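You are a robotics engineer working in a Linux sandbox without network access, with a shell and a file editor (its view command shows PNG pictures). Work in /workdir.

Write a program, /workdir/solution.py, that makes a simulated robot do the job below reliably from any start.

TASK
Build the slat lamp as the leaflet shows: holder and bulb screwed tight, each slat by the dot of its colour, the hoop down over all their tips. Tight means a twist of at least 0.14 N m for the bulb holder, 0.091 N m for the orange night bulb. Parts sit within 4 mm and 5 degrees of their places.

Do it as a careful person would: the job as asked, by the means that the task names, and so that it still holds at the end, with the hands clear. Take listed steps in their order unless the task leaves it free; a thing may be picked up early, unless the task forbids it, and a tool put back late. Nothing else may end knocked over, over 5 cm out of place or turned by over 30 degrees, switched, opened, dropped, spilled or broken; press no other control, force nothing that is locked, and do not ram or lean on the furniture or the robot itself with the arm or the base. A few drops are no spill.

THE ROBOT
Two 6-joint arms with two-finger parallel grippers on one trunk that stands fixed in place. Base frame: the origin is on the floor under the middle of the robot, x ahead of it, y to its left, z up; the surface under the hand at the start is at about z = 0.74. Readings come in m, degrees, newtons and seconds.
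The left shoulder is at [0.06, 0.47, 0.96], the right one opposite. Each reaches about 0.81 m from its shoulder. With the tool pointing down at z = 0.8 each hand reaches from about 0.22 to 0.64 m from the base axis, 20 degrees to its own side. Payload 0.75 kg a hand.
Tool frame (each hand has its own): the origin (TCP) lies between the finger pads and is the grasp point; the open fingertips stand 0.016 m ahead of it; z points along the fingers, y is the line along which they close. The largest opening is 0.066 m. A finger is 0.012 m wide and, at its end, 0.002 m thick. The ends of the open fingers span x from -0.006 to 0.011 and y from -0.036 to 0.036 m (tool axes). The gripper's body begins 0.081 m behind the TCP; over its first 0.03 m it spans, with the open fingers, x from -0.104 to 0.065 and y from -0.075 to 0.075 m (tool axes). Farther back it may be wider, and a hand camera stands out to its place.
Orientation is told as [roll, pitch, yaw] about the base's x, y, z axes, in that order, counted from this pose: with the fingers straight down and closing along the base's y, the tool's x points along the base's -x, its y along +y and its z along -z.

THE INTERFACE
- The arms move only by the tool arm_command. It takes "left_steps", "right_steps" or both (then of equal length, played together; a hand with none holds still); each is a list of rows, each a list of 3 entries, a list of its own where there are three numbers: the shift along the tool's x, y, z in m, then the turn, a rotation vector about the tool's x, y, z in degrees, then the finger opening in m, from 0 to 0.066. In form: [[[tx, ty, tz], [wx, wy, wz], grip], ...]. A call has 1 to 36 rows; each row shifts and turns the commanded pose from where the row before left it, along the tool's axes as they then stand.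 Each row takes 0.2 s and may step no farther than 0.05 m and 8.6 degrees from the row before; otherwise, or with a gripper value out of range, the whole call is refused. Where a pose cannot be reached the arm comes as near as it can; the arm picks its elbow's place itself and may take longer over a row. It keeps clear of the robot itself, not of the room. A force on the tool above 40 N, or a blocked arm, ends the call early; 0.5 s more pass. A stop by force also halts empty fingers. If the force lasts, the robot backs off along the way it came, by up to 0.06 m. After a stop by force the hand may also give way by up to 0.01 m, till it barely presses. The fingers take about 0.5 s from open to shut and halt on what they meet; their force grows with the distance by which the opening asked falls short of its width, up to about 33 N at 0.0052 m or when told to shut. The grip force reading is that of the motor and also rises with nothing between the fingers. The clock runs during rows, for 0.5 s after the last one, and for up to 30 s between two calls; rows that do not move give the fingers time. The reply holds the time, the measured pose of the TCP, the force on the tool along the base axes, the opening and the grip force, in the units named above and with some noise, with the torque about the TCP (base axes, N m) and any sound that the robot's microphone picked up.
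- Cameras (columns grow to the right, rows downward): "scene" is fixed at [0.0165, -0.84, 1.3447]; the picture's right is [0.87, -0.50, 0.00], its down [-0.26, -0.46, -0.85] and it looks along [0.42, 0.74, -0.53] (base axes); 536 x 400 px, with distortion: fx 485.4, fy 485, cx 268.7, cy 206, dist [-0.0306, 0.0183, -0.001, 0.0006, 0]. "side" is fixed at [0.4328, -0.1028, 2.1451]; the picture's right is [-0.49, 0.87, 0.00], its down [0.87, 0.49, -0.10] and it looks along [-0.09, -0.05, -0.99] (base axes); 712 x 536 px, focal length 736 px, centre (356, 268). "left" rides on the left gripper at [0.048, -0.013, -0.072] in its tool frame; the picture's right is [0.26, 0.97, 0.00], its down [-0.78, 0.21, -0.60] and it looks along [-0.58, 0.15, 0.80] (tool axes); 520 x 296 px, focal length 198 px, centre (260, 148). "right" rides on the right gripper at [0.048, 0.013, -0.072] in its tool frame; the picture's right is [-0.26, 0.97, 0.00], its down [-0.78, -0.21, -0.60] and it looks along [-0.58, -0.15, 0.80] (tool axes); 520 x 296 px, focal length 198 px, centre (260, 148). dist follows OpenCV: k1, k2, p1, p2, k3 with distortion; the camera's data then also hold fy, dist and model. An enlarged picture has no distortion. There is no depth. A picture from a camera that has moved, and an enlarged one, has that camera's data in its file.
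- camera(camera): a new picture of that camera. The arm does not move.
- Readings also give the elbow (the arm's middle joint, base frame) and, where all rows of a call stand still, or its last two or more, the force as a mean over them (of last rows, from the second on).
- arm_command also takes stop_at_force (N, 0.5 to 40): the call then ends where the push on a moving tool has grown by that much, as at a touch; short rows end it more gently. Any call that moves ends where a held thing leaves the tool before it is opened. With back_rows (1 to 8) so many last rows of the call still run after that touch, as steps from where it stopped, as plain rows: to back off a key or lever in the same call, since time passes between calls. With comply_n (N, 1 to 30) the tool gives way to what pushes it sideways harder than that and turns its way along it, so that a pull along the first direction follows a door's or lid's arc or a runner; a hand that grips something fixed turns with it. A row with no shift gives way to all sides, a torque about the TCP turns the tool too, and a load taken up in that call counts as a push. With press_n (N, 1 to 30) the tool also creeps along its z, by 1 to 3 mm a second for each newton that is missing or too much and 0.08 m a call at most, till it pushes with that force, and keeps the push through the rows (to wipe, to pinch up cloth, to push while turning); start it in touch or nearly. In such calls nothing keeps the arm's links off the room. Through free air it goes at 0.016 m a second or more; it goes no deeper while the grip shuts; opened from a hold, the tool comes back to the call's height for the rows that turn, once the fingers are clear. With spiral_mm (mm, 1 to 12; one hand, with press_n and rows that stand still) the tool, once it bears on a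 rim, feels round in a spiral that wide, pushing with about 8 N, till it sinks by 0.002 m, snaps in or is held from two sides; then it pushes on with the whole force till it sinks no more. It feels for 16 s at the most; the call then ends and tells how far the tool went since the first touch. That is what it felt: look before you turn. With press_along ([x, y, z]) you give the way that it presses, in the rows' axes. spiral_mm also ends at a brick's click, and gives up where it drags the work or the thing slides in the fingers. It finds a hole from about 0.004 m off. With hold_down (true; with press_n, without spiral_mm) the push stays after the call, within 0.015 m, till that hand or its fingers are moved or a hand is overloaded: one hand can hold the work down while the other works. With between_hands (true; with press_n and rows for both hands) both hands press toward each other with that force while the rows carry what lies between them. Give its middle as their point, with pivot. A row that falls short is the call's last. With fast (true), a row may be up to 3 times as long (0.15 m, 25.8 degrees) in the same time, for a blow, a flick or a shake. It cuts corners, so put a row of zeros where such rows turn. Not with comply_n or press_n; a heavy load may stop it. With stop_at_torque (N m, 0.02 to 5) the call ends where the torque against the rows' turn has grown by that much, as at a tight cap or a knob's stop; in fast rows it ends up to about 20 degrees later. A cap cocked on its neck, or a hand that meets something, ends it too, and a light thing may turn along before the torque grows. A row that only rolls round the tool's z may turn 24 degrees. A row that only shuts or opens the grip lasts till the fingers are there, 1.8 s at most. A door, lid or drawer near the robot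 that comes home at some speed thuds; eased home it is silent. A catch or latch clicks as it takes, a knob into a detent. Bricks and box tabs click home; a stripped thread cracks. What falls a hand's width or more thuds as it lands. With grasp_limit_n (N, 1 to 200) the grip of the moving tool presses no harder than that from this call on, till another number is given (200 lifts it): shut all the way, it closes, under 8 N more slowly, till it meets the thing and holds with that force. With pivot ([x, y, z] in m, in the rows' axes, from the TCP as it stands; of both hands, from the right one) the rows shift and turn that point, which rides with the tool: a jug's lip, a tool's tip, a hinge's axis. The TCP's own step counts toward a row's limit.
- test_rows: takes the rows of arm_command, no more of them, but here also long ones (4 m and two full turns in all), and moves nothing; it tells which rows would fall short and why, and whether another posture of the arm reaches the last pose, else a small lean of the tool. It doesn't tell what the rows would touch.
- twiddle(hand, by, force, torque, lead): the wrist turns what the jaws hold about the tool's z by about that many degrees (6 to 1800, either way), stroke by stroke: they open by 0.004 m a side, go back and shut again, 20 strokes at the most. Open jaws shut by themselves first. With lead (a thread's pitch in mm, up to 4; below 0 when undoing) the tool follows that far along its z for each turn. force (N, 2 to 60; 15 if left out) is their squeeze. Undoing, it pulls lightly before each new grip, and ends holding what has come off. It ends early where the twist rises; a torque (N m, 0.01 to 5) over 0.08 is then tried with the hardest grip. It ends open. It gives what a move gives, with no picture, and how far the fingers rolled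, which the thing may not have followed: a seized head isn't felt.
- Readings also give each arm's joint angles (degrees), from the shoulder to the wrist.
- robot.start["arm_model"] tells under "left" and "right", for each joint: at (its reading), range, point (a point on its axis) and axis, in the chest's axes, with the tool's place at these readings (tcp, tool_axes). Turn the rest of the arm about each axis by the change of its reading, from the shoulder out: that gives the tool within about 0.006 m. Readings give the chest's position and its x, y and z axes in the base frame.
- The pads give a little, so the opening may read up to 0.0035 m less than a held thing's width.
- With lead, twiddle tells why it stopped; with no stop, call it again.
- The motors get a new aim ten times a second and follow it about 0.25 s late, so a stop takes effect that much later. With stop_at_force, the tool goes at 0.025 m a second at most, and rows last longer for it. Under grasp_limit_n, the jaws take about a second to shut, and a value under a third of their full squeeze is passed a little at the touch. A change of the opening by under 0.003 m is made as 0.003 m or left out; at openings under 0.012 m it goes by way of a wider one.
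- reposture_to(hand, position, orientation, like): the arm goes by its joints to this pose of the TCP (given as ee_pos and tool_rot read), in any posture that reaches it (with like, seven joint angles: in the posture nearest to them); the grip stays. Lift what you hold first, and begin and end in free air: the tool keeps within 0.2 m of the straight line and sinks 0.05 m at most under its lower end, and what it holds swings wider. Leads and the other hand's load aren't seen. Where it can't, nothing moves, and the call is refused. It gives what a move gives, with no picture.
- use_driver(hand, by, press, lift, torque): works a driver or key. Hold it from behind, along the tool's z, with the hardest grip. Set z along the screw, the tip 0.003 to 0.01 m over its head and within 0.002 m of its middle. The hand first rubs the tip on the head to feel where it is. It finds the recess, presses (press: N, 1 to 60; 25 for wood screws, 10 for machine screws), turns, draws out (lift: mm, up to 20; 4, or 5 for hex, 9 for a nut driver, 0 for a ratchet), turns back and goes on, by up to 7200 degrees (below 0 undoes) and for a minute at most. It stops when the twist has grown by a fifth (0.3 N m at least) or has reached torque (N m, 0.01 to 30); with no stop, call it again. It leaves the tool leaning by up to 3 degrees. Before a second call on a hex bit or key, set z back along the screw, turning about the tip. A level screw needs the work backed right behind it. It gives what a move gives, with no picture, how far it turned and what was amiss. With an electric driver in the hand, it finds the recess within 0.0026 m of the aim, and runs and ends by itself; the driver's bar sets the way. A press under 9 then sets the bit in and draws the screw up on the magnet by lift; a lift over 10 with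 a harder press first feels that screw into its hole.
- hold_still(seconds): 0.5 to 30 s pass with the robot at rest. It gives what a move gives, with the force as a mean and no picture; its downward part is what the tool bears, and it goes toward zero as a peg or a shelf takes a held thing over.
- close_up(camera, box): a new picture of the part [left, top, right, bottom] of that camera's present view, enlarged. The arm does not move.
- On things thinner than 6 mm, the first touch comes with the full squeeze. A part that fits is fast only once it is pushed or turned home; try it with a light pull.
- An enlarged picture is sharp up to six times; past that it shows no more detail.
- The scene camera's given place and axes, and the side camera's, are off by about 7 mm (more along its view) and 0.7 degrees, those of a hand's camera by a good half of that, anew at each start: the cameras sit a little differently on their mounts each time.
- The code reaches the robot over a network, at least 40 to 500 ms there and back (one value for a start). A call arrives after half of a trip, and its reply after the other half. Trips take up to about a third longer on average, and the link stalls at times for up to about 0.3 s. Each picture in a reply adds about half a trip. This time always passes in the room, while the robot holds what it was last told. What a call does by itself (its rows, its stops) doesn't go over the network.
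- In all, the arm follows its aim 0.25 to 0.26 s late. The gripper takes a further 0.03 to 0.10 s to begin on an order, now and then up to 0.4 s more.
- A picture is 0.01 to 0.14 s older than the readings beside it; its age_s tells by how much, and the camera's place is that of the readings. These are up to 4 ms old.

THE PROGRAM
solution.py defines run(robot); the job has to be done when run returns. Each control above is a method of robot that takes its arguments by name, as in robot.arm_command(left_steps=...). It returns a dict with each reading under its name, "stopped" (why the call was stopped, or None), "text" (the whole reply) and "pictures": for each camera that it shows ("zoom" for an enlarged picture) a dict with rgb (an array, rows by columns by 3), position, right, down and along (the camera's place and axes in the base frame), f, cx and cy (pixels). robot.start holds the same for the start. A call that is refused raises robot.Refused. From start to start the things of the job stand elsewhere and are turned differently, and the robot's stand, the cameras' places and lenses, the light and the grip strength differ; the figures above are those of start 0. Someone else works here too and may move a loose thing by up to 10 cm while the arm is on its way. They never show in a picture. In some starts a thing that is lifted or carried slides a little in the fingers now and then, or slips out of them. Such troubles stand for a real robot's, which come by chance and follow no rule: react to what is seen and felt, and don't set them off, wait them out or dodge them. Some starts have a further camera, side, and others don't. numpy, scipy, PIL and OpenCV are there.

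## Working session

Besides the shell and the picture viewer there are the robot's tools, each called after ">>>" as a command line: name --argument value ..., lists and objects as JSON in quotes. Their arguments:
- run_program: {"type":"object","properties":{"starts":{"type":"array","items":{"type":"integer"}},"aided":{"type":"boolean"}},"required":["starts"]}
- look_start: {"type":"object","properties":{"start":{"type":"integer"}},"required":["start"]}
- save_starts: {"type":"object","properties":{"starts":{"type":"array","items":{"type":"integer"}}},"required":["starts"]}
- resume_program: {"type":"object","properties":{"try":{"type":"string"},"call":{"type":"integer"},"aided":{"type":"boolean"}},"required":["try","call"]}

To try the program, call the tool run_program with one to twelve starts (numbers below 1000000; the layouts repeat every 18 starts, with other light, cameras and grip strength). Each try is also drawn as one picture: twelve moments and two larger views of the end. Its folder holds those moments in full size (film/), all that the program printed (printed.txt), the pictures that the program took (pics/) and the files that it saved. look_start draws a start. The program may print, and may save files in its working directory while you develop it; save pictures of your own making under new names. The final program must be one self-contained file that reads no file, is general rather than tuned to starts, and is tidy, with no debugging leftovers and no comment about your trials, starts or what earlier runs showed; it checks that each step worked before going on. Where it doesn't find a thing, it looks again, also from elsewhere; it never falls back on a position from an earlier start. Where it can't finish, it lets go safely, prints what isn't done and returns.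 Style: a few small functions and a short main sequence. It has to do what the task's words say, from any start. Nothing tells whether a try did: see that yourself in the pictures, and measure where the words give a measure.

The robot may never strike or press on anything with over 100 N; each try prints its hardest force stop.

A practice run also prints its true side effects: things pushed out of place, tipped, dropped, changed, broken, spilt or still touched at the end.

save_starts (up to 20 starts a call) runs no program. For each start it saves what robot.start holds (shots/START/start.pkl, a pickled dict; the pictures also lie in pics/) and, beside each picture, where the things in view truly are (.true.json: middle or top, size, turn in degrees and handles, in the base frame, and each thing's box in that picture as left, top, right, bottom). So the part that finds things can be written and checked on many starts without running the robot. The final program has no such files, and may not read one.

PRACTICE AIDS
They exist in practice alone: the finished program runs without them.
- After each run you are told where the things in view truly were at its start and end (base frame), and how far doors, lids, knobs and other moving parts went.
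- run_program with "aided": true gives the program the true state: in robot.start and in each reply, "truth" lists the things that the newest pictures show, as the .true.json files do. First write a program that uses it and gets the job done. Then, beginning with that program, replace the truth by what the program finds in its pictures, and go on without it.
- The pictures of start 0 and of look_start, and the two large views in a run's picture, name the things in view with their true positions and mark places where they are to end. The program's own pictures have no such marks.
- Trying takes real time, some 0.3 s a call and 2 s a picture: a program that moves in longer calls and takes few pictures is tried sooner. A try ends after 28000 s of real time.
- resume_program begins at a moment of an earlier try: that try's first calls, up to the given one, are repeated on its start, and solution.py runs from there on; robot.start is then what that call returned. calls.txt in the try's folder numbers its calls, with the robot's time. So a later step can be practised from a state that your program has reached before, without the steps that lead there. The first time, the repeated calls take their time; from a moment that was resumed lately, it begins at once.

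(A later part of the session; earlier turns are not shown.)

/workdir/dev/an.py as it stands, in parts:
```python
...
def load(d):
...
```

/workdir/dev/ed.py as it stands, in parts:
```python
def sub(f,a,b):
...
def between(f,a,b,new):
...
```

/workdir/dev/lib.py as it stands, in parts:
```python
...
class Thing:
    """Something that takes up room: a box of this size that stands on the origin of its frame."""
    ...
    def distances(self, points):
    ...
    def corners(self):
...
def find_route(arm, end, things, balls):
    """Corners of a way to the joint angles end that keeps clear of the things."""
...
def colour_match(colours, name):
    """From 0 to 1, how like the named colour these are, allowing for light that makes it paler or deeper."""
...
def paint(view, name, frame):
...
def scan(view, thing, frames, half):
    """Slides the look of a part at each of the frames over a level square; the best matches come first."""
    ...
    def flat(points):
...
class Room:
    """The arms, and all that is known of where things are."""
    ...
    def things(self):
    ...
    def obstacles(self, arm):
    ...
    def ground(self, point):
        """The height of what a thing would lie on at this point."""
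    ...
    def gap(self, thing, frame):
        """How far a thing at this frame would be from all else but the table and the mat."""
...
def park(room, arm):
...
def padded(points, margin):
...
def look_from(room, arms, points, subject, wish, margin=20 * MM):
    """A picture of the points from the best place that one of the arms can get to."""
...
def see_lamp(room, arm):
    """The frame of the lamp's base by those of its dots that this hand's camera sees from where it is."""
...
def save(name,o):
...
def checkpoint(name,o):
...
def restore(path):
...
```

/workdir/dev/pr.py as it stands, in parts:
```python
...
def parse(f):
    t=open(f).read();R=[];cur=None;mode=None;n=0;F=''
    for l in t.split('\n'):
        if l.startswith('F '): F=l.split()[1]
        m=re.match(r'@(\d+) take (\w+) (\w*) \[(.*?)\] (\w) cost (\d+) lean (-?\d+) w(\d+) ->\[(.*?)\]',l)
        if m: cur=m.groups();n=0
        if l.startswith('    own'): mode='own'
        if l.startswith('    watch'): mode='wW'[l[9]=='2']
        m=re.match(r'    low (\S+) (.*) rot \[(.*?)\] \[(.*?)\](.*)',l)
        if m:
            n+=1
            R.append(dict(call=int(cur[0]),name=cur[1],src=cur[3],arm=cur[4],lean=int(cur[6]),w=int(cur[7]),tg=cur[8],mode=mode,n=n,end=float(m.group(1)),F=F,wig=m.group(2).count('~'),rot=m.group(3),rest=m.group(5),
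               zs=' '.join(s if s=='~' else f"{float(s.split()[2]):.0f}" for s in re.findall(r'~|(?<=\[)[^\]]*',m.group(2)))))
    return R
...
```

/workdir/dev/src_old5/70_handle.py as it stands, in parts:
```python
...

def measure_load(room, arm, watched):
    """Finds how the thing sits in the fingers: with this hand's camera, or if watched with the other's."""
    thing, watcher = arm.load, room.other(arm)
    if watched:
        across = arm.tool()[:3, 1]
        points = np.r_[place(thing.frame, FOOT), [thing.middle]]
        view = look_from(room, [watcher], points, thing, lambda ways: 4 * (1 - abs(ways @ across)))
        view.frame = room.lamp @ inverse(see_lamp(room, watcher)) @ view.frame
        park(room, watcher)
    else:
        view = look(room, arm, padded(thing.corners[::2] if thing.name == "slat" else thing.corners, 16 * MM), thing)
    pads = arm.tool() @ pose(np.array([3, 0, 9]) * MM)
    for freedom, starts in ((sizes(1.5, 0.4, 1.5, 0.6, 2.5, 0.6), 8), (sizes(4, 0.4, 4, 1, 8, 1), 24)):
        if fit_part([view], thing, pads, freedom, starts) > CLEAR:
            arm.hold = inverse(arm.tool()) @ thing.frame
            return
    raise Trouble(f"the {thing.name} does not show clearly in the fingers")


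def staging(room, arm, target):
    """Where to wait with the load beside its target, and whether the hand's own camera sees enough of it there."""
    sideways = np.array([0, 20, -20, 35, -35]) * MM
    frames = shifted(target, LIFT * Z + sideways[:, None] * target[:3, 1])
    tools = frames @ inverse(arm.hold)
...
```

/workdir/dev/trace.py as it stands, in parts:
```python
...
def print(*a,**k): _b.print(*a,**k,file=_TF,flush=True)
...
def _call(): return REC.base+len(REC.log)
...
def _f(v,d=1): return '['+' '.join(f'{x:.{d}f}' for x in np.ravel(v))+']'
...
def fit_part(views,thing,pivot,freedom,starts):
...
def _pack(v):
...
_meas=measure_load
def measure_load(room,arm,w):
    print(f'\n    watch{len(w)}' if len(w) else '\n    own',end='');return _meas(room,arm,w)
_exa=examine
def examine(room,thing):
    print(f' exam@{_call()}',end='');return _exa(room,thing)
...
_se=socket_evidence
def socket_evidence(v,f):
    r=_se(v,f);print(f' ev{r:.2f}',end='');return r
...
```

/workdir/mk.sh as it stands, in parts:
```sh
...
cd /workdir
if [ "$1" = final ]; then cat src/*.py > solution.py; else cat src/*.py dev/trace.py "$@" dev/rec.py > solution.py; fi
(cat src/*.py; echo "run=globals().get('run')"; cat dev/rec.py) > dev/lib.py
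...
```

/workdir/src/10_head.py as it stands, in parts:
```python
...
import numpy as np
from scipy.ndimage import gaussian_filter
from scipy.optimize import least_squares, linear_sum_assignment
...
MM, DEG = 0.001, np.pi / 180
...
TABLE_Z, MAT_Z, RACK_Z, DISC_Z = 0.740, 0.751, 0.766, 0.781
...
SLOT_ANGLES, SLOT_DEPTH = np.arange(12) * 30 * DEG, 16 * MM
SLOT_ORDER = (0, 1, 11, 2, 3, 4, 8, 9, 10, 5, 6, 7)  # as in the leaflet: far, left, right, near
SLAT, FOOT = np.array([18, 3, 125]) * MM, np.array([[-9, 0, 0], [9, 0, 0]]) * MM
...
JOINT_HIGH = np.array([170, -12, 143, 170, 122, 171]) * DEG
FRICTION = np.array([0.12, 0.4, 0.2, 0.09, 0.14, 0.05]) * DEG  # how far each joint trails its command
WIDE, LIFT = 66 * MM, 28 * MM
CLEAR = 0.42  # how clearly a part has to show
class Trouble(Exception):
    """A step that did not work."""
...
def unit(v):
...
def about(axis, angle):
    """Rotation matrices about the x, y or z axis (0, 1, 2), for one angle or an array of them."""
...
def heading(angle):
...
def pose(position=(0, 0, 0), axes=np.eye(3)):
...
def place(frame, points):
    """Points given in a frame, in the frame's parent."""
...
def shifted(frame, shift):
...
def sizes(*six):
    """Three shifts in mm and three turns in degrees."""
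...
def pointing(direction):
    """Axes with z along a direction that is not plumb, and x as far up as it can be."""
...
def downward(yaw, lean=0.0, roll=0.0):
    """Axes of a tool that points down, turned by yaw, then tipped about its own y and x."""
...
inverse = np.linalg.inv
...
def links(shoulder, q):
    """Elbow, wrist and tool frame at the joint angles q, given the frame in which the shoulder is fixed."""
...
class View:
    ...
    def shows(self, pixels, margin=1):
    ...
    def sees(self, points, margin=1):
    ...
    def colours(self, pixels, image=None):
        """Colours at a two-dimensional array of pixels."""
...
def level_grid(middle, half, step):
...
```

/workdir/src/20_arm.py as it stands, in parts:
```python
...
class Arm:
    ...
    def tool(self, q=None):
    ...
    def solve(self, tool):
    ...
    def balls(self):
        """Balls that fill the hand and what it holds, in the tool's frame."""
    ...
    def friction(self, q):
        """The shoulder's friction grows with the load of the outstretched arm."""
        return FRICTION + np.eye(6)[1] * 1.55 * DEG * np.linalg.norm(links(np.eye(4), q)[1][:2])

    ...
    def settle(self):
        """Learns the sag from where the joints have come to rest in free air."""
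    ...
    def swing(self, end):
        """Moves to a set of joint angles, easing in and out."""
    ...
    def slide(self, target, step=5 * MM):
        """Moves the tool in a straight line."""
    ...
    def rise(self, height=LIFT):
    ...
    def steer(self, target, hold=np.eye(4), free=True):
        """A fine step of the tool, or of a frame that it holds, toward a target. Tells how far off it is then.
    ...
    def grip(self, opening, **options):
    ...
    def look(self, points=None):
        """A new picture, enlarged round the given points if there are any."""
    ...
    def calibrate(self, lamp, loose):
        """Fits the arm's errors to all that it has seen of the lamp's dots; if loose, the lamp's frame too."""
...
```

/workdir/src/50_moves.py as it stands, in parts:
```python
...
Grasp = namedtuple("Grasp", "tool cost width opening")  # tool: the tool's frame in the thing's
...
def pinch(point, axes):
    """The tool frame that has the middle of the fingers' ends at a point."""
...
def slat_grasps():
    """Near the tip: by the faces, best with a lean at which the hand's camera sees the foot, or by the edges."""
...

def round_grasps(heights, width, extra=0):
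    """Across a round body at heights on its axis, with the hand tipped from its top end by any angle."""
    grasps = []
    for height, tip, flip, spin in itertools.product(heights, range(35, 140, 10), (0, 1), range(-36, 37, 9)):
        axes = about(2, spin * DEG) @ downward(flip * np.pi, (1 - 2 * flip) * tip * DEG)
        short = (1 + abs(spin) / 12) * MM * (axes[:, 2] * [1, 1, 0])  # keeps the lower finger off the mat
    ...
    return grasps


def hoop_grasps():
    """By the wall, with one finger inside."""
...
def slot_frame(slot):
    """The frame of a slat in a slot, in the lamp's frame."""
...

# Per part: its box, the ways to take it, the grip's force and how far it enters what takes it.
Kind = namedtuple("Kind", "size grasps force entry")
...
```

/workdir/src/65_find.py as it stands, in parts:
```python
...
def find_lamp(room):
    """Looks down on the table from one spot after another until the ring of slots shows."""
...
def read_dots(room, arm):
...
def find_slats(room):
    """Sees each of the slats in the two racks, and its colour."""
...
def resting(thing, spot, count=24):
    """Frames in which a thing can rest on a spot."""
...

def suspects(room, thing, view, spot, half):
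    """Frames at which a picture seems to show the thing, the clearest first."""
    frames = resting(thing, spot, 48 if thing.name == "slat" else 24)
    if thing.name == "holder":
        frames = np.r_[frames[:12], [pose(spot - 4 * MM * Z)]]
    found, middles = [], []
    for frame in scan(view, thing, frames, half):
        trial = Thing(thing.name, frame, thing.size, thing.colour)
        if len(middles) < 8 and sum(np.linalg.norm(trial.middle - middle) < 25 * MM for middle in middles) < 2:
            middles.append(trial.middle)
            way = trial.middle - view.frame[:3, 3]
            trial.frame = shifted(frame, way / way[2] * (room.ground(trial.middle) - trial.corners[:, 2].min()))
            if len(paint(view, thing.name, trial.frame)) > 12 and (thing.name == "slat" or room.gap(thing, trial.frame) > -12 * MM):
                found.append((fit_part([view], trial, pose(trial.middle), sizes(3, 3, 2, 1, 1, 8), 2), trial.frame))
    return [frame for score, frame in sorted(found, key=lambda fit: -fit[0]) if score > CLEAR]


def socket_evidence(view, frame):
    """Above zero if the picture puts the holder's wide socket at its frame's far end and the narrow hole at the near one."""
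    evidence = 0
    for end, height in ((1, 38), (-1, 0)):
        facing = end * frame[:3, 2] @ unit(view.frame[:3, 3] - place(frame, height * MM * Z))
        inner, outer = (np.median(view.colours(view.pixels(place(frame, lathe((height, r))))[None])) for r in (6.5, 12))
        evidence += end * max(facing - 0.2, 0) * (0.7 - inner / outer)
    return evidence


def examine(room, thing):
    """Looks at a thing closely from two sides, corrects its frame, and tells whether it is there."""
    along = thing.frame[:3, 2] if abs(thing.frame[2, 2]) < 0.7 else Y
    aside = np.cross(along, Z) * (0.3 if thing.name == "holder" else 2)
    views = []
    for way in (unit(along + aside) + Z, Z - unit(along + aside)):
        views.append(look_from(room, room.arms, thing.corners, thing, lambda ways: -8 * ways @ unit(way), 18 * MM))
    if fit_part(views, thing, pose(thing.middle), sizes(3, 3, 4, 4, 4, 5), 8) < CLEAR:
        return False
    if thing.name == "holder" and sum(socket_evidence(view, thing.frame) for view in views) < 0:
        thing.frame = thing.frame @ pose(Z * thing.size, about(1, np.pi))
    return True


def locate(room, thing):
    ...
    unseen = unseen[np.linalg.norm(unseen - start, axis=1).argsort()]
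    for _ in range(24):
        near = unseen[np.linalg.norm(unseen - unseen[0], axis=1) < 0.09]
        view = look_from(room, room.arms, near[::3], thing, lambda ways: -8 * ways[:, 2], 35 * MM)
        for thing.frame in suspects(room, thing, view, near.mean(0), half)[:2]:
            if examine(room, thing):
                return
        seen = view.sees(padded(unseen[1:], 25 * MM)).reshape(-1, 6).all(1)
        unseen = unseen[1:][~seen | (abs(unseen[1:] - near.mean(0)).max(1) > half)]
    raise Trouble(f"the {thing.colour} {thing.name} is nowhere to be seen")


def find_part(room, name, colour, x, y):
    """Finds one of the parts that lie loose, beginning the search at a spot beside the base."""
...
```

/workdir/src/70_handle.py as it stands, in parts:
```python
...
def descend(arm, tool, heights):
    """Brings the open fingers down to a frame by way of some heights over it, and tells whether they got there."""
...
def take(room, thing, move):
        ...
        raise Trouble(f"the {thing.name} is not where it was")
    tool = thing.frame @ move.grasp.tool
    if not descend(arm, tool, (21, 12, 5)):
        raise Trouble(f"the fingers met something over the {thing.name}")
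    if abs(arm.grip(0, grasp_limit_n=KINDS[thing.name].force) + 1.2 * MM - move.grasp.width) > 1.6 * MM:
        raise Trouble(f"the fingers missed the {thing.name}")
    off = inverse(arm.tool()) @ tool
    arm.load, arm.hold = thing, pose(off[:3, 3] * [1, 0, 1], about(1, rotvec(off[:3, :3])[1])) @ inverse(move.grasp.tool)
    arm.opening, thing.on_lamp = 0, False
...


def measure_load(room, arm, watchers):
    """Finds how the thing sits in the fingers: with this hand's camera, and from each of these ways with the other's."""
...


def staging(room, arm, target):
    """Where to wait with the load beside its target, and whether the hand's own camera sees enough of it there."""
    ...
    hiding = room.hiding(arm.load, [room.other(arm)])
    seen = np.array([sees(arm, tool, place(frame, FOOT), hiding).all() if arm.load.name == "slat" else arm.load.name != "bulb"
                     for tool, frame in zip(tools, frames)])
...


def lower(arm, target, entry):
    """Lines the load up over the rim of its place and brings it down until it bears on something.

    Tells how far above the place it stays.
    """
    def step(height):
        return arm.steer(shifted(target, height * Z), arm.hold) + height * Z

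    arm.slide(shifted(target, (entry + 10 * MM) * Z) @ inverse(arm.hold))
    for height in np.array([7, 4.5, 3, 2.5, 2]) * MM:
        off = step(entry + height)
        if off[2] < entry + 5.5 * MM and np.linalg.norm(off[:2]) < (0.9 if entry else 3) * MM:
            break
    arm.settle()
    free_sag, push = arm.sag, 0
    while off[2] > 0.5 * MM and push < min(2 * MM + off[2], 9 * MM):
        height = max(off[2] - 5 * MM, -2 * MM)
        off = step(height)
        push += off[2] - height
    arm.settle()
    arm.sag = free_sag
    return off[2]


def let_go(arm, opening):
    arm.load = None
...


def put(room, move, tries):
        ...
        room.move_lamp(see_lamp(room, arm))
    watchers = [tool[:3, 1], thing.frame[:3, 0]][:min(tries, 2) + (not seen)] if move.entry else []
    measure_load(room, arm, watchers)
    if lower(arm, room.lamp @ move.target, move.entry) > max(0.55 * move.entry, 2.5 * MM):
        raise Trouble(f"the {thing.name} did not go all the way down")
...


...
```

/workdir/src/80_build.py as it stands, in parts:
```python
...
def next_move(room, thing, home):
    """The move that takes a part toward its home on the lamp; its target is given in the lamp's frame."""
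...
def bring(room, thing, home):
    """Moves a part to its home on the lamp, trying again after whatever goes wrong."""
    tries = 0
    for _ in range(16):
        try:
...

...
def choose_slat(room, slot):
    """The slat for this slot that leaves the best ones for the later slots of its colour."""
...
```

View /workdir/m.png

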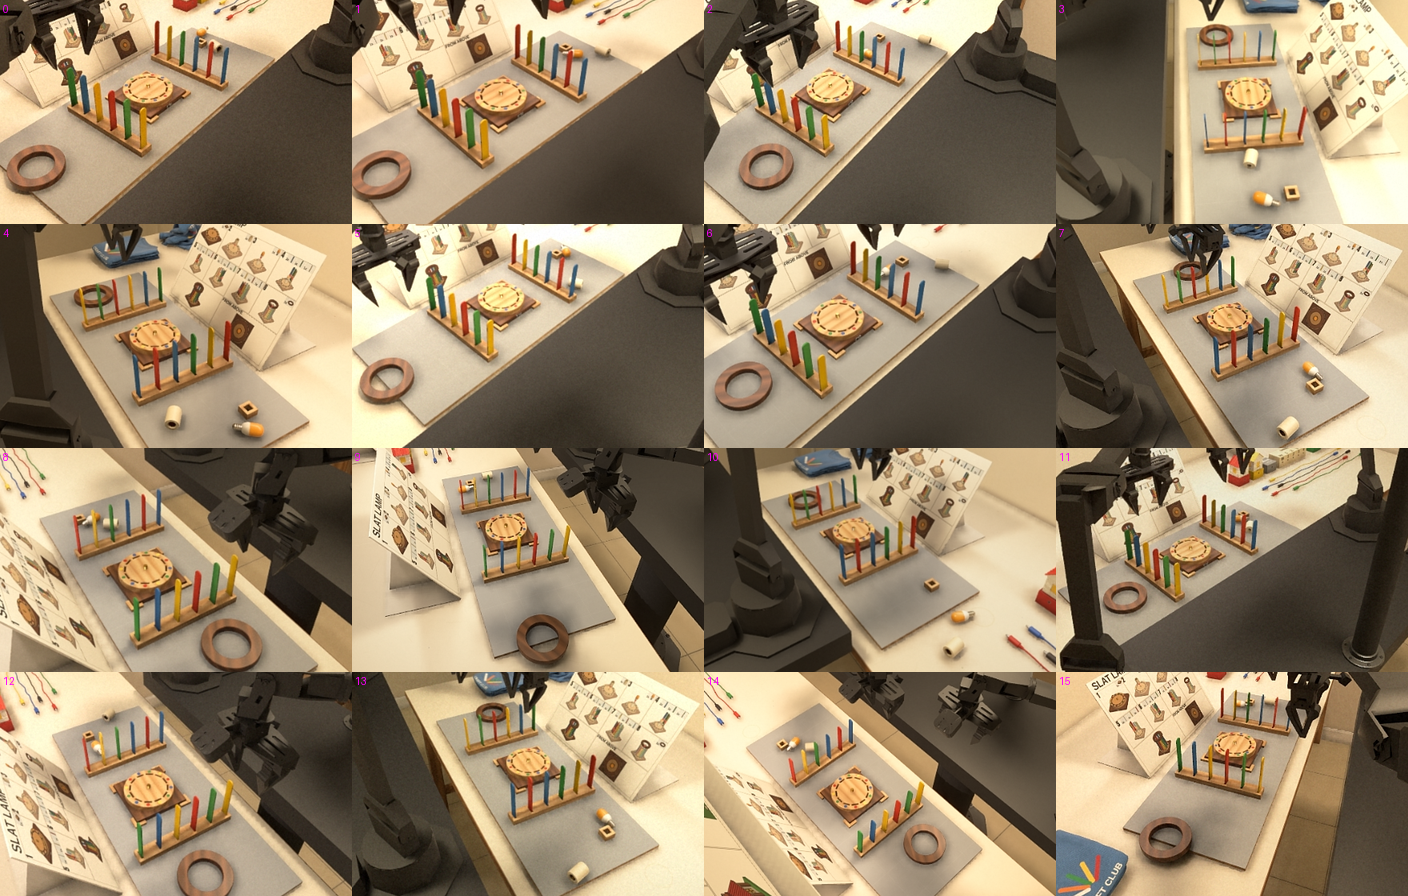

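```bash
cd /workdir/dev && python3 - <<'E'
from ed import *
sub('src/10_head.py','FRICTION = np.array([0.12, 0.4, 0.2, 0.09, 0.14, 0.05]) * DEG','FRICTION = np.array([0.13, 0.42, 0.2, 0.07, 0.14, 0.07]) * DEG')
sub('src/20_arm.py','''        """The shoulder's friction grows with the load of the outstretched arm."""
        return FRICTION + np.eye(6)[1] * 1.55 * DEG * np.linalg.norm(links(np.eye(4), q)[1][:2])''',
'''        """How far each joint trails; shoulder and elbow trail more the more they have to bear."""
        return FRICTION + np.array([0, 1.55 * np.linalg.norm(links(np.eye(4), q)[1][:2]), 0.19 * np.sin(q[2]), 0, 0, 0]) * DEG''')
between('src/70_handle.py','def measure_load','def staging','''def measure_load(room, arm, watched):
    """Finds how the thing sits in the fingers: with this hand's camera, or if watched from two sides with the other's."""
    thing, watcher, views = arm.load, room.other(arm), []
    if watched:
        points = np.r_[place(thing.frame, FOOT), [thing.middle]] if thing.name == "slat" else thing.corners
        way, freedom = thing.frame[:3, 1], sizes(3, 2, 3, 1.5, 3, 1.5)
        for _ in range(2):
            views.append(look_from(room, [watcher], points, thing, lambda ways: 5 * (1 - abs(ways @ way))))
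            views[-1].frame = room.lamp @ inverse(see_lamp(room, watcher)) @ views[-1].frame
            way = unit(np.cross(views[-1].frame[:3, 3] - thing.middle, Z))
        park(room, watcher)
    else:
        views.append(look(room, arm, padded(thing.corners[::2] if thing.name == "slat" else thing.corners, 16 * MM), thing))
        freedom = sizes(1.5, 0.4, 1.5, 0.6, 2.5, 0.6)
    pads, shape = arm.tool() @ pose(np.array([3, 0, 9]) * MM), Thing(thing.name, thing.frame, thing.size)
    for widening, starts, needed in ((1, 8, CLEAR + 0.15), (np.array([2.5, 1, 2.5, 1.5, 3, 1.5]), 24, CLEAR)):
        if fit_part(views, shape, pads, freedom * widening, starts) > needed:
            arm.hold = inverse(arm.tool()) @ shape.frame
            return
    raise Trouble(f"the {thing.name} does not show clearly in the fingers")


''')
between('src/70_handle.py','def lower','def let_go','''def lower(arm, target, entry):
    """Lines the load up over the rim of its place and brings it down until it bears on something.

    The first stretch sets every joint going the way that it will keep. Tells how far above the place the load stays.
    """
    for height in (12 * MM, 7.5 * MM):
        arm.slide(shifted(target, (entry + height) * Z) @ inverse(arm.hold))
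        arm.settle()
    off, free_sag, push, entering = (arm.load.frame - target)[:3, 3], arm.sag, 0, False
    for _ in range(18):
        if off[2] > entry + 4.5 * MM or (off[2] > entry > 0 and np.linalg.norm(off[:2]) > 1.1 * MM):
            height = max(off[2] - 2.5 * MM, entry + 1.5 * MM) + max(push, 0)
        else:
            height, entering = max(off[2] - 5 * MM, -2 * MM), True
        off = arm.steer(shifted(target, height * Z), arm.hold) + height * Z
        push += entering * (off[2] - height)
        if off[2] < MM or push > min(2 * MM + off[2], 9 * MM):
            break
    arm.settle()
    arm.sag = free_sag
    return off[2]


''')
sub('src/70_handle.py','''    watchers = [tool[:3, 1], thing.frame[:3, 0]][:min(tries, 2) + (not seen)] if move.entry else []
    measure_load(room, arm, watchers)
''','''    measure_load(room, arm, watched=move.entry > 0 and (not seen or tries % 3 > 0))
''')
sub('src/70_handle.py','''if arm.load.name == "slat" else arm.load.name != "bulb"''','''if arm.load.name == "slat" else arm.load.name == "holder"''')
sub('src/70_handle.py','''    tool = thing.frame @ move.grasp.tool
    if not descend(arm, tool, (21, 12, 5)):
        raise Trouble(f"the fingers met something over the {thing.name}")
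    if abs(arm.grip(0, grasp_limit_n=KINDS[thing.name].force) + 1.2 * MM - move.grasp.width) > 1.6 * MM:
''','''    tool = thing.frame @ move.grasp.tool
    if not descend(arm, tool, (21, 12, 5)):
        raise Trouble(f"the fingers met something over the {thing.name}")
    if thing.name == "slat" and abs(thing.frame[2, 1]) > 0.9:
        arm.steer(shifted(tool, -2.5 * MM * Z))  # it is only as high as the arm is unsure, so feel for what it lies on
    if not 0.85 * move.grasp.width - 1.5 * MM < arm.grip(0, grasp_limit_n=200) < 1.12 * move.grasp.width + 0.5 * MM:
''')
between('src/50_moves.py','# Per part: its box',None,'''# Per part: its box, the ways to take it, and how far it enters what takes it.
Kind = namedtuple("Kind", "size grasps entry")
KINDS = {"slat": Kind(SLAT, slat_grasps() + flat_grasps(), SLOT_DEPTH),
         "holder": Kind(np.array([29.5, 29.5, 38]) * MM, round_grasps((22, 30, 10), 29.5 * MM), 3.5 * MM),
         "bulb": Kind(np.array([25.5, 25.5, 60]) * MM, round_grasps((38, 45), 25.5 * MM) + round_grasps((11,), 13 * MM, 3), 13.4 * MM),
         "hoop": Kind(np.array([119, 119, 15]) * MM, hoop_grasps(), 10 * MM)}


''')
sub('src/50_moves.py','def round_grasps','''def flat_grasps():
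    """By the edges, with no more of the fingers than gets down beside a slat that lies flat."""
    grasps = []
    for height, lean, side, flip in itertools.product((110, 85, 62, 38, 13), range(42, 140, 8), (-1, 1), (90, 270)):
        axes = downward(flip * DEG, side * lean * DEG)
        short = np.sign(axes[1, 2]) * (7 * abs(axes[1, 2]) + 5 * abs(axes[1, 0]) - 1) * MM * Y
        grasps.append(Grasp(pinch(height * MM * Z - short, axes), 14 + (110 - height) / 25, SLAT[0], 26 * MM))
    return grasps


def round_grasps''')
between('src/65_find.py','def suspects','def socket_evidence','''def suspects(room, thing, view, spot, half):
    """Frames at which a picture seems to show a thing that rests on the table, the clearest first."""
    frames = resting(thing, spot)
    if thing.name == "holder":
        frames = np.r_[frames[:12], [pose(spot - 4 * MM * Z)]]
    found, middles = [], []
    for frame in scan(view, thing, frames, half):
        trial = Thing(thing.name, frame, thing.size, thing.colour)
        if len(middles) < 8 and sum(np.linalg.norm(trial.middle - middle) < 25 * MM for middle in middles) < 2:
            middles.append(trial.middle)
            way = trial.middle - view.frame[:3, 3]
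            trial.frame = shifted(frame, way / way[2] * (room.ground(trial.middle) - trial.corners[:, 2].min()))
            if len(paint(view, thing.name, trial.frame)) > 12 and room.gap(thing, trial.frame) > -12 * MM:
                found.append((fit_part([view], trial, pose(trial.middle), sizes(3, 3, 2, 1, 1, 8), 2), trial.frame))
    return [frame for score, frame in sorted(found, key=lambda fit: -fit[0]) if score > CLEAR]


def coloured_room(room, thing, views, spot, half):
    """The points of the largest piece of free room round a spot that has the thing's colour in all the pictures."""
    grid = level_grid(spot, half, 4 * MM) + np.arange(-3, 36)[:, None, None, None] * 4 * MM * Z
    masks = [cv2.dilate(np.uint8(colour_match(np.float32(view.smooth), thing.colour) > 0.3), np.ones((5, 5))) for view in views]
    pixels = [view.pixels(grid.reshape(len(grid), -1, 3)) for view in views]
    hits = np.array([view.shows(at) & (view.colours(at, mask) > 0) for view, at, mask in zip(views, pixels, masks)])
    keep = hits.sum(0) > 1
    points, hits = grid.reshape(len(grid), -1, 3)[keep], hits[:, keep]
    misses = [~hit & view.sees(points) for view, hit in zip(views, hits)]
    taken = [other.distances(points) < (7 * MM if other.colour == thing.colour or other.name == "leaflet" else -2 * MM)
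             for other in room.things() if other is not thing]
    keep[keep] = ~np.any(misses + taken, 0)
    pieces, count = label(keep.reshape(grid.shape[:3]), np.ones((3, 3, 3)))
    return grid[pieces == 1 + np.bincount(pieces.ravel())[1:].argmax()] if count else np.zeros((0, 3))


def fallen_slat(room, thing, views, spot, half):
    """Frames at which pictures from several sides seem to show a slat, however it lies or leans."""
    points = coloured_room(room, thing, views, spot, half)
    if len(points) < 40:
        return []
    along = np.linalg.svd(points - points.mean(0), full_matrices=False)[2][0]
    reach, fits = (points - points.mean(0)) @ along, []
    for end, roll in itertools.product((reach.min(), reach.max()), np.arange(4) * 45 * DEG):
        for way in (along, -along):
            middle = pose(points.mean(0) + (end - np.sign(end) * (SLAT[2] / 2 + 2 * MM)) * along, pointing(way) @ about(2, roll))
            trial = Thing("slat", middle @ pose(-Z * SLAT / 2), SLAT, thing.colour)
            fits.append((fit_part(views, trial, middle, sizes(3, 3, 5, 3, 3, 15), 2), trial.frame))
    score, frame = max(fits, key=lambda fit: fit[0])
    return [frame] * (score > CLEAR)


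''')
sub('src/65_find.py','''        view = look_from(room, room.arms, near[::3], thing, lambda ways: -8 * ways[:, 2], 35 * MM)
        for thing.frame in suspects(room, thing, view, near.mean(0), half)[:2]:
''','''        view = look_from(room, room.arms, near[::3], thing, lambda ways: -8 * ways[:, 2], 35 * MM)
        if thing.name == "slat":
            sides = [look_from(room, room.arms, near[::3], thing, lambda ways: -8 * ways @ unit(heading(bearing * DEG) + Z), 45 * MM)
                     for bearing in (90, 180, 270)]
            frames = fallen_slat(room, thing, [view] + sides, near.mean(0), half + 0.04)
        else:
            frames = suspects(room, thing, view, near.mean(0), half)[:2]
        for thing.frame in frames:
''')
sub('src/10_head.py','from scipy.ndimage import gaussian_filter','from scipy.ndimage import gaussian_filter, label')
sub('dev/trace.py','''def measure_load(room,arm,w):
    print(f'\\n    watch{len(w)}' if len(w) else '\\n    own',end='');return _meas(room,arm,w)''','''def measure_load(room,arm,watched):
    print(f'\\n    watch' if watched else '\\n    own',end='');return _meas(room,arm,watched)
_fs=fallen_slat
def fallen_slat(room,thing,views,spot,half):
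    t=_t.process_time();n=len(OUT);r=_fs(room,thing,views,spot,half);del OUT[n:]
    OUT.append(('fallen',thing.colour,[_pack(v) for v in views],spot,half,r,_call(),[(p.name,p.frame,p.size,p.colour) for p in room.things() if p is not thing]))
    print(f' fallen#{len(OUT)-1} {len(r)} {_t.process_time()-t:.0f}s',end='');return r''')
sub('dev/pr.py',"mode='wW'[l[9]=='2']","mode='w'")
E
cat > t_dr.py <<'E'
_DROP=[None]
_travel=travel
def travel(room,arm,tool):
    if arm.load is not None and _DROP[0] is not None:
        f,_DROP[0]=_DROP[0],None
        park(room,room.other(arm))
        C=np.r_[[arm.goal],find_route(arm,arm.solve(tool),room.obstacles(arm),arm.balls())]
        P=arm.tool(C)[:,:3,3];L=np.r_[0,np.cumsum(np.linalg.norm(np.diff(P,axis=0),axis=1))];s=np.interp(f*L[-1],L,np.arange(len(L)));k=int(s)
        for c in C[1:k+1]: arm.swing(c)
        arm.swing(C[k]+(s-k)*(C[k+1]-C[k]))
        print(f' DROP@{_call()} at',_f((arm.load.frame[:3,3]-room.lamp[:3,3])/MM,0),end='')
        arm.load=None;arm.grip(13*MM);raise Trouble('dropped')
    _travel(room,arm,tool)
def run(robot):
    room=Room(robot)
    for arm in room.arms: arm.rise(5*MM)
    first=find_lamp(room)
    for arm in (first,room.other(first)): calibrate(room,arm,arm is first)
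    read_dots(room,first);find_slats(room)
    H,B,O=find_part(room,'holder','cream',-.04,-.31),find_part(room,'bulb','orange',.04,-.31),find_part(room,'hoop','brown',0,.3)
    checkpoint('found',room)
    rnd=np.random.default_rng(int(abs(robot.start['left_ee_pos'][0])*1e4));k=rnd.integers(2);lost=0
    for n,slot in enumerate(SLOT_ORDER):
        if (n+k)%2==0: _DROP[0]=rnd.uniform(.1,.95)
        s=choose_slat(room,slot)
        try: bring(room,s,slot_frame(slot))
        except Trouble as e:
            print('\nLOST',e);s.on_lamp=True;lost+=1
            if lost>2 or any(a.load for a in room.arms): raise
        save(f'ck_slat{slot}',room)
    print('\nDONE',_call())
_locate=locate
E
cd /workdir && sed -i 's/for _ in range(16):/for _ in range(8):/' src/80_build.py && sed -i 's/for _ in range(24):/for _ in range(3 if thing.name == "slat" else 24):/' src/65_find.py && ./mk.sh dev/t_dr.py && cd dev && python3 - <<'E'
from an import *
import time
room=restore('/workdir/runs/039_start230/ck_slat4.pkl')
s=[p for p in room.parts if p.name=='slat' and not p.on_lamp][0]
for az in (0,60,120,180,240,300):
  for y in (-.24,.24):
    s.frame=resting(s,place(room.board,np.array([-.05,y,MAT_Z-DISC_Z])),6)[az//60]
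    t=time.time();o=''
    for slot in (8,10,6):
        try: m=next_move(room,s,slot_frame(slot));o+=f' | {m.cost:.0f} {m.arm.side[0]} h{(m.grasp.tool@[.003,0,.009,1])[2]/MM:.0f} l{np.degrees(np.arccos(-m.grasp.tool[2,2])):.0f} e{m.entry/MM:.0f}'
        except Trouble as e: o+=' | none'
    print(az,y,o,f'{(time.time()-t)/3:.1f}s')
E
```

```text
0 -0.24  | 30 r h110 l66 e16 | 70 r h110 l66 e0 | 50 r h85 l50 e16 1.0s
0 0.24  | none | none | none 0.7s
60 -0.24  | 60 r h38 l58 e16 | 70 r h110 l130 e0 | none 1.0s
60 0.24  | none | 71 r h85 l122 e0 | none 0.8s
120 -0.24  | 29 r h110 l58 e16 | 69 r h110 l58 e0 | 31 r h85 l42 e16 1.0s
120 0.24  | none | none | none 0.7s
180 -0.24  | 34 r h62 l58 e16 | 70 r h110 l114 e0 | none 1.0s
180 0.24  | none | none | none 0.7s
240 -0.24  | 30 r h110 l58 e16 | 54 r h110 l42 e16 | 30 r h110 l50 e16 1.0s
240 0.24  | 32 r h110 l58 e16 | 71 r h62 l74 e0 | 52 r h110 l58 e16 0.8s
300 -0.24  | 29 r h110 l58 e16 | 33 r h110 l42 e16 | 29 r h110 l42 e16 1.0s
300 0.24  | none | none | none 0.7s
```

>>> run_program --starts '[250,251,256,257,258,259]' --aided true

```text
start 250: the program ran to its end; ended at 495 s after 176 calls; force stops 0; side effects: none; picture: runs/040_start250/film.png
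truly, at the start (base frame, m): shade slat middle [0.324, -0.345, 0.813], turned -90.0 degrees; shade slat middle [0.278, -0.035, 0.813], turned -90.0 degrees; shade slat middle [0.416, -0.345, 0.813], turned -90.0 degrees; shade slat middle [0.462, -0.035, 0.813], turned -90.0 degrees; shade slat middle [0.37, -0.035, 0.813], turned -90.0 degrees; shade slat middle [0.462, -0.345, 0.813], turned -90.0 degrees; shade slat middle [0.508, -0.035, 0.813], turned -90.0 degrees; shade slat middle [0.278, -0.345, 0.813], turned -90.0 degrees; shade slat middle [0.508, -0.345, 0.813], turned -90.0 degrees; shade slat middle [0.416, -0.035, 0.813], turned -90.0 degrees; shade slat middle [0.324, -0.035, 0.813], turned -90.0 degrees; shade slat middle [0.37, -0.345, 0.813], turned -90.0 degrees; grooved hoop middle [0.357, 0.082, 0.758], turned -43.0 degrees; bulb holder middle [0.324, -0.563, 0.766], turned 9.0 degrees; orange night bulb middle [0.435, -0.393, 0.763], turned -101.0 degrees; slotted lamp base middle [0.405, -0.19, 0.771], turned -90.0 degrees
truly, at the end (base frame, m): shade slat middle [0.324, -0.345, 0.813], turned -90.0 degrees; shade slat middle [0.278, -0.035, 0.813], turned -90.0 degrees; shade slat middle [0.416, -0.345, 0.813], turned -90.0 degrees; shade slat middle [0.435, -0.177, 0.788], turned 123.0 degrees; shade slat middle [0.37, -0.035, 0.813], turned -90.0 degrees; shade slat middle [0.462, -0.345, 0.813], turned -90.0 degrees; shade slat middle [0.455, -0.19, 0.827], turned -90.0 degrees; shade slat middle [0.278, -0.345, 0.813], turned -90.0 degrees; shade slat middle [0.508, -0.345, 0.813], turned -90.0 degrees; shade slat middle [0.416, -0.035, 0.813], turned -90.0 degrees; shade slat middle [0.324, -0.035, 0.813], turned -90.0 degrees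; shade slat middle [0.37, -0.345, 0.813], turned -90.0 degrees; grooved hoop middle [0.357, 0.082, 0.758], turned -43.0 degrees; bulb holder middle [0.324, -0.559, 0.765], turned 98.0 degrees; orange night bulb middle [0.435, -0.393, 0.763], turned -101.0 degrees; slotted lamp base middle [0.405, -0.19, 0.771], turned -90.0 degrees

CRASH TypeError("can't multiply sequence by non-int of type 'numpy.bool'")['locate:1486', 'locate:1182', 'fallen_slat:1462', 'fallen_slat:1144']

start 251: the program ran to its end; ended at 454 s after 158 calls; force stops 0; side effects: none; picture: runs/040_start251/film.png
truly, at the start (base frame, m): shade slat middle [0.324, -0.295, 0.813], turned -90.0 degrees; shade slat middle [0.278, 0.015, 0.813], turned -90.0 degrees; shade slat middle [0.416, -0.295, 0.813], turned -90.0 degrees; shade slat middle [0.462, 0.015, 0.813], turned -90.0 degrees; shade slat middle [0.37, 0.015, 0.813], turned -90.0 degrees; shade slat middle [0.462, -0.295, 0.813], turned -90.0 degrees; shade slat middle [0.508, 0.015, 0.813], turned -90.0 degrees; shade slat middle [0.278, -0.295, 0.813], turned -90.0 degrees; shade slat middle [0.508, -0.295, 0.813], turned -90.0 degrees; shade slat middle [0.416, 0.015, 0.813], turned -90.0 degrees; shade slat middle [0.324, 0.015, 0.813], turned -90.0 degrees; shade slat middle [0.37, -0.295, 0.813], turned -90.0 degrees; grooved hoop middle [0.344, 0.173, 0.758], turned -89.0 degrees; bulb holder middle [0.379, -0.346, 0.766], turned -107.0 degrees; orange night bulb middle [0.396, -0.452, 0.763], turned -116.0 degrees; slotted lamp base middle [0.405, -0.14, 0.771], turned -90.0 degrees
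truly, at the end (base frame, m): shade slat middle [0.324, -0.295, 0.813], turned -90.0 degrees; shade slat middle [0.278, 0.015, 0.813], turned -90.0 degrees; shade slat middle [0.416, -0.295, 0.813], turned -90.0 degrees; shade slat middle [0.462, 0.015, 0.813], turned -90.0 degrees; shade slat middle [0.37, 0.015, 0.813], turned -90.0 degrees; shade slat middle [0.462, -0.295, 0.813], turned -90.0 degrees; shade slat middle [0.449, -0.127, 0.786], turned -85.0 degrees; shade slat middle [0.278, -0.295, 0.813], turned -90.0 degrees; shade slat middle [0.508, -0.295, 0.813], turned -90.0 degrees; shade slat middle [0.416, 0.015, 0.813], turned -90.0 degrees; shade slat middle [0.324, 0.015, 0.813], turned -90.0 degrees; shade slat middle [0.37, -0.295, 0.813], turned -90.0 degrees; grooved hoop middle [0.344, 0.173, 0.758], turned -89.0 degrees; bulb holder middle [0.383, -0.347, 0.765], turned -20.0 degrees; orange night bulb middle [0.396, -0.452, 0.763], turned -116.0 degrees; slotted lamp base middle [0.405, -0.14, 0.771], turned -90.0 degrees

CRASH TypeError("can't multiply sequence by non-int of type 'numpy.bool'")['locate:1486', 'locate:1182', 'fallen_slat:1462', 'fallen_slat:1144']

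start 256: the program ran to its end; ended at 479 s after 173 calls; force stops 0; side effects: none; picture: runs/040_start256/film.png
truly, at the start (base frame, m): shade slat middle [0.374, -0.245, 0.813], turned -90.0 degrees; shade slat middle [0.328, 0.065, 0.813], turned -90.0 degrees; shade slat middle [0.466, -0.245, 0.813], turned -90.0 degrees; shade slat middle [0.512, 0.065, 0.813], turned -90.0 degrees; shade slat middle [0.42, 0.065, 0.813], turned -90.0 degrees; shade slat middle [0.512, -0.245, 0.813], turned -90.0 degrees; shade slat middle [0.558, 0.065, 0.813], turned -90.0 degrees; shade slat middle [0.328, -0.245, 0.813], turned -90.0 degrees; shade slat middle [0.558, -0.245, 0.813], turned -90.0 degrees; shade slat middle [0.466, 0.065, 0.813], turned -90.0 degrees; shade slat middle [0.374, 0.065, 0.813], turned -90.0 degrees; shade slat middle [0.42, -0.245, 0.813], turned -90.0 degrees; grooved hoop middle [0.407, 0.17, 0.758], turned 61.0 degrees; bulb holder middle [0.441, -0.315, 0.766], turned -32.0 degrees; orange night bulb middle [0.479, -0.366, 0.763], turned -73.0 degrees; slotted lamp base middle [0.455, -0.09, 0.771], turned -90.0 degrees
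truly, at the end (base frame, m): shade slat middle [0.374, -0.245, 0.813], turned -90.0 degrees; shade slat middle [0.328, 0.065, 0.813], turned -90.0 degrees; shade slat middle [0.466, -0.245, 0.813], turned -90.0 degrees; shade slat middle [0.461, 0.044, 0.775], turned -90.0 degrees; shade slat middle [0.42, 0.065, 0.813], turned -90.0 degrees; shade slat middle [0.512, -0.245, 0.813], turned -90.0 degrees; shade slat middle [0.558, 0.065, 0.813], turned -90.0 degrees; shade slat middle [0.328, -0.245, 0.813], turned -90.0 degrees; shade slat middle [0.558, -0.245, 0.813], turned -90.0 degrees; shade slat middle [0.466, 0.065, 0.813], turned -90.0 degrees; shade slat middle [0.503, -0.09, 0.827], turned -91.0 degrees; shade slat middle [0.42, -0.245, 0.813], turned -90.0 degrees; grooved hoop middle [0.407, 0.17, 0.758], turned 61.0 degrees; bulb holder middle [0.443, -0.312, 0.765], turned 55.0 degrees; orange night bulb middle [0.479, -0.366, 0.763], turned -73.0 degrees; slotted lamp base middle [0.455, -0.09, 0.771], turned -90.0 degrees

CRASH TypeError("can't multiply sequence by non-int of type 'numpy.bool'")['locate:1486', 'locate:1182', 'fallen_slat:1462', 'fallen_slat:1144']

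start 257: the program ran to its end; ended at 660 s after 234 calls; force stops 0; side effects: none; picture: runs/040_start257/film.png
truly, at the start (base frame, m): shade slat middle [0.424, -0.345, 0.813], turned -90.0 degrees; shade slat middle [0.378, -0.035, 0.813], turned -90.0 degrees; shade slat middle [0.516, -0.345, 0.813], turned -90.0 degrees; shade slat middle [0.562, -0.035, 0.813], turned -90.0 degrees; shade slat middle [0.47, -0.035, 0.813], turned -90.0 degrees; shade slat middle [0.562, -0.345, 0.813], turned -90.0 degrees; shade slat middle [0.608, -0.035, 0.813], turned -90.0 degrees; shade slat middle [0.378, -0.345, 0.813], turned -90.0 degrees; shade slat middle [0.608, -0.345, 0.813], turned -90.0 degrees; shade slat middle [0.516, -0.035, 0.813], turned -90.0 degrees; shade slat middle [0.424, -0.035, 0.813], turned -90.0 degrees; shade slat middle [0.47, -0.345, 0.813], turned -90.0 degrees; grooved hoop middle [0.533, 0.185, 0.758], turned 121.0 degrees; bulb holder middle [0.483, -0.513, 0.766], turned 177.0 degrees; orange night bulb middle [0.576, -0.458, 0.763], turned 96.0 degrees; slotted lamp base middle [0.505, -0.19, 0.771], turned -90.0 degrees
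truly, at the end (base frame, m): shade slat middle [0.424, -0.345, 0.813], turned -90.0 degrees; shade slat middle [0.378, -0.035, 0.813], turned -90.0 degrees; shade slat middle [0.516, -0.345, 0.813], turned -90.0 degrees; shade slat middle [0.545, -0.167, 0.827], turned -60.0 degrees; shade slat middle [0.47, -0.035, 0.813], turned -90.0 degrees; shade slat middle [0.563, -0.345, 0.814], turned -90.0 degrees; shade slat middle [0.512, -0.282, 0.753], turned -87.0 degrees; shade slat middle [0.378, -0.345, 0.813], turned -90.0 degrees; shade slat middle [0.608, -0.345, 0.813], turned -90.0 degrees; shade slat middle [0.555, -0.185, 0.785], turned -71.0 degrees; shade slat middle [0.424, -0.035, 0.813], turned -90.0 degrees; shade slat middle [0.47, -0.345, 0.813], turned -90.0 degrees; grooved hoop middle [0.533, 0.185, 0.758], turned 121.0 degrees; bulb holder middle [0.483, -0.509, 0.765], turned 88.0 degrees; orange night bulb middle [0.576, -0.458, 0.763], turned 96.0 degrees; slotted lamp base middle [0.505, -0.19, 0.771], turned -90.0 degrees

CRASH TypeError("can't multiply sequence by non-int of type 'numpy.bool'")['locate:1486', 'locate:1182', 'fallen_slat:1462', 'fallen_slat:1144']

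start 258: the program ran to its end; ended at 531 s after 200 calls; force stops 0; side effects: none; picture: runs/040_start258/film.png
truly, at the start (base frame, m): shade slat middle [0.324, -0.395, 0.813], turned -90.0 degrees; shade slat middle [0.278, -0.085, 0.813], turned -90.0 degrees; shade slat middle [0.416, -0.395, 0.813], turned -90.0 degrees; shade slat middle [0.462, -0.085, 0.813], turned -90.0 degrees; shade slat middle [0.37, -0.085, 0.813], turned -90.0 degrees; shade slat middle [0.462, -0.395, 0.813], turned -90.0 degrees; shade slat middle [0.508, -0.085, 0.813], turned -90.0 degrees; shade slat middle [0.278, -0.395, 0.813], turned -90.0 degrees; shade slat middle [0.508, -0.395, 0.813], turned -90.0 degrees; shade slat middle [0.416, -0.085, 0.813], turned -90.0 degrees; shade slat middle [0.324, -0.085, 0.813], turned -90.0 degrees; shade slat middle [0.37, -0.395, 0.813], turned -90.0 degrees; grooved hoop middle [0.374, 0.05, 0.758], turned -56.0 degrees; bulb holder middle [0.368, -0.707, 0.755], turned 98.0 degrees; orange night bulb middle [0.452, -0.655, 0.752], turned 74.0 degrees; slotted lamp base middle [0.405, -0.24, 0.771], turned -90.0 degrees
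truly, at the end (base frame, m): shade slat middle [0.324, -0.395, 0.813], turned -90.0 degrees; shade slat middle [0.278, -0.085, 0.813], turned -90.0 degrees; shade slat middle [0.453, -0.24, 0.827], turned -90.0 degrees; shade slat middle [0.391, -0.134, 0.753], turned -102.0 degrees; shade slat middle [0.37, -0.085, 0.813], turned -90.0 degrees; shade slat middle [0.462, -0.395, 0.813], turned -90.0 degrees; shade slat middle [0.508, -0.085, 0.813], turned -90.0 degrees; shade slat middle [0.278, -0.395, 0.813], turned -90.0 degrees; shade slat middle [0.508, -0.395, 0.813], turned -90.0 degrees; shade slat middle [0.416, -0.085, 0.813], turned -90.0 degrees; shade slat middle [0.324, -0.085, 0.813], turned -90.0 degrees; shade slat middle [0.37, -0.395, 0.813], turned -90.0 degrees; grooved hoop middle [0.374, 0.05, 0.758], turned -56.0 degrees; bulb holder middle [0.368, -0.707, 0.755], turned 98.0 degrees; orange night bulb middle [0.452, -0.655, 0.752], turned 74.0 degrees; slotted lamp base middle [0.405, -0.24, 0.771], turned -90.0 degrees

CRASH TypeError("can't multiply sequence by non-int of type 'numpy.bool'")['locate:1486', 'locate:1182', 'fallen_slat:1462', 'fallen_slat:1144']

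start 259: the program ran to its end; ended at 535 s after 165 calls; force stops 0; side effects: none; picture: runs/040_start259/film.png
truly, at the start (base frame, m): shade slat middle [0.324, -0.195, 0.813], turned -90.0 degrees; shade slat middle [0.278, 0.115, 0.813], turned -90.0 degrees; shade slat middle [0.416, -0.195, 0.813], turned -90.0 degrees; shade slat middle [0.462, 0.115, 0.813], turned -90.0 degrees; shade slat middle [0.37, 0.115, 0.813], turned -90.0 degrees; shade slat middle [0.462, -0.195, 0.813], turned -90.0 degrees; shade slat middle [0.508, 0.115, 0.813], turned -90.0 degrees; shade slat middle [0.278, -0.195, 0.813], turned -90.0 degrees; shade slat middle [0.508, -0.195, 0.813], turned -90.0 degrees; shade slat middle [0.416, 0.115, 0.813], turned -90.0 degrees; shade slat middle [0.324, 0.115, 0.813], turned -90.0 degrees; shade slat middle [0.37, -0.195, 0.813], turned -90.0 degrees; grooved hoop middle [0.38, 0.221, 0.758], turned 167.0 degrees; bulb holder middle [0.376, -0.287, 0.766], turned 123.0 degrees; orange night bulb middle [0.439, -0.309, 0.763], turned 139.0 degrees; slotted lamp base middle [0.405, -0.04, 0.771], turned -90.0 degrees
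truly, at the end (base frame, m): shade slat middle [0.324, -0.195, 0.813], turned -90.0 degrees; shade slat middle [0.278, 0.115, 0.813], turned -90.0 degrees; shade slat middle [0.416, -0.195, 0.813], turned -90.0 degrees; shade slat middle [0.462, 0.115, 0.813], turned -90.0 degrees; shade slat middle [0.37, 0.115, 0.813], turned -90.0 degrees; shade slat middle [0.462, -0.195, 0.813], turned -90.0 degrees; shade slat middle [0.508, 0.115, 0.813], turned -90.0 degrees; shade slat middle [0.278, -0.195, 0.813], turned -90.0 degrees; shade slat middle [0.508, -0.195, 0.813], turned -90.0 degrees; shade slat middle [0.416, 0.115, 0.813], turned -90.0 degrees; shade slat middle [0.303, -0.008, 0.753], turned 7.0 degrees; shade slat middle [0.37, -0.195, 0.813], turned -90.0 degrees; grooved hoop middle [0.38, 0.221, 0.758], turned 167.0 degrees; bulb holder middle [0.379, -0.285, 0.765], turned 36.0 degrees; orange night bulb middle [0.439, -0.309, 0.763], turned 139.0 degrees; slotted lamp base middle [0.405, -0.04, 0.771], turned -90.0 degrees

CRASH TypeError("can't multiply sequence by non-int of type 'numpy.bool'")['locate:1486', 'locate:1182', 'fallen_slat:1462', 'fallen_slat:1144']
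```

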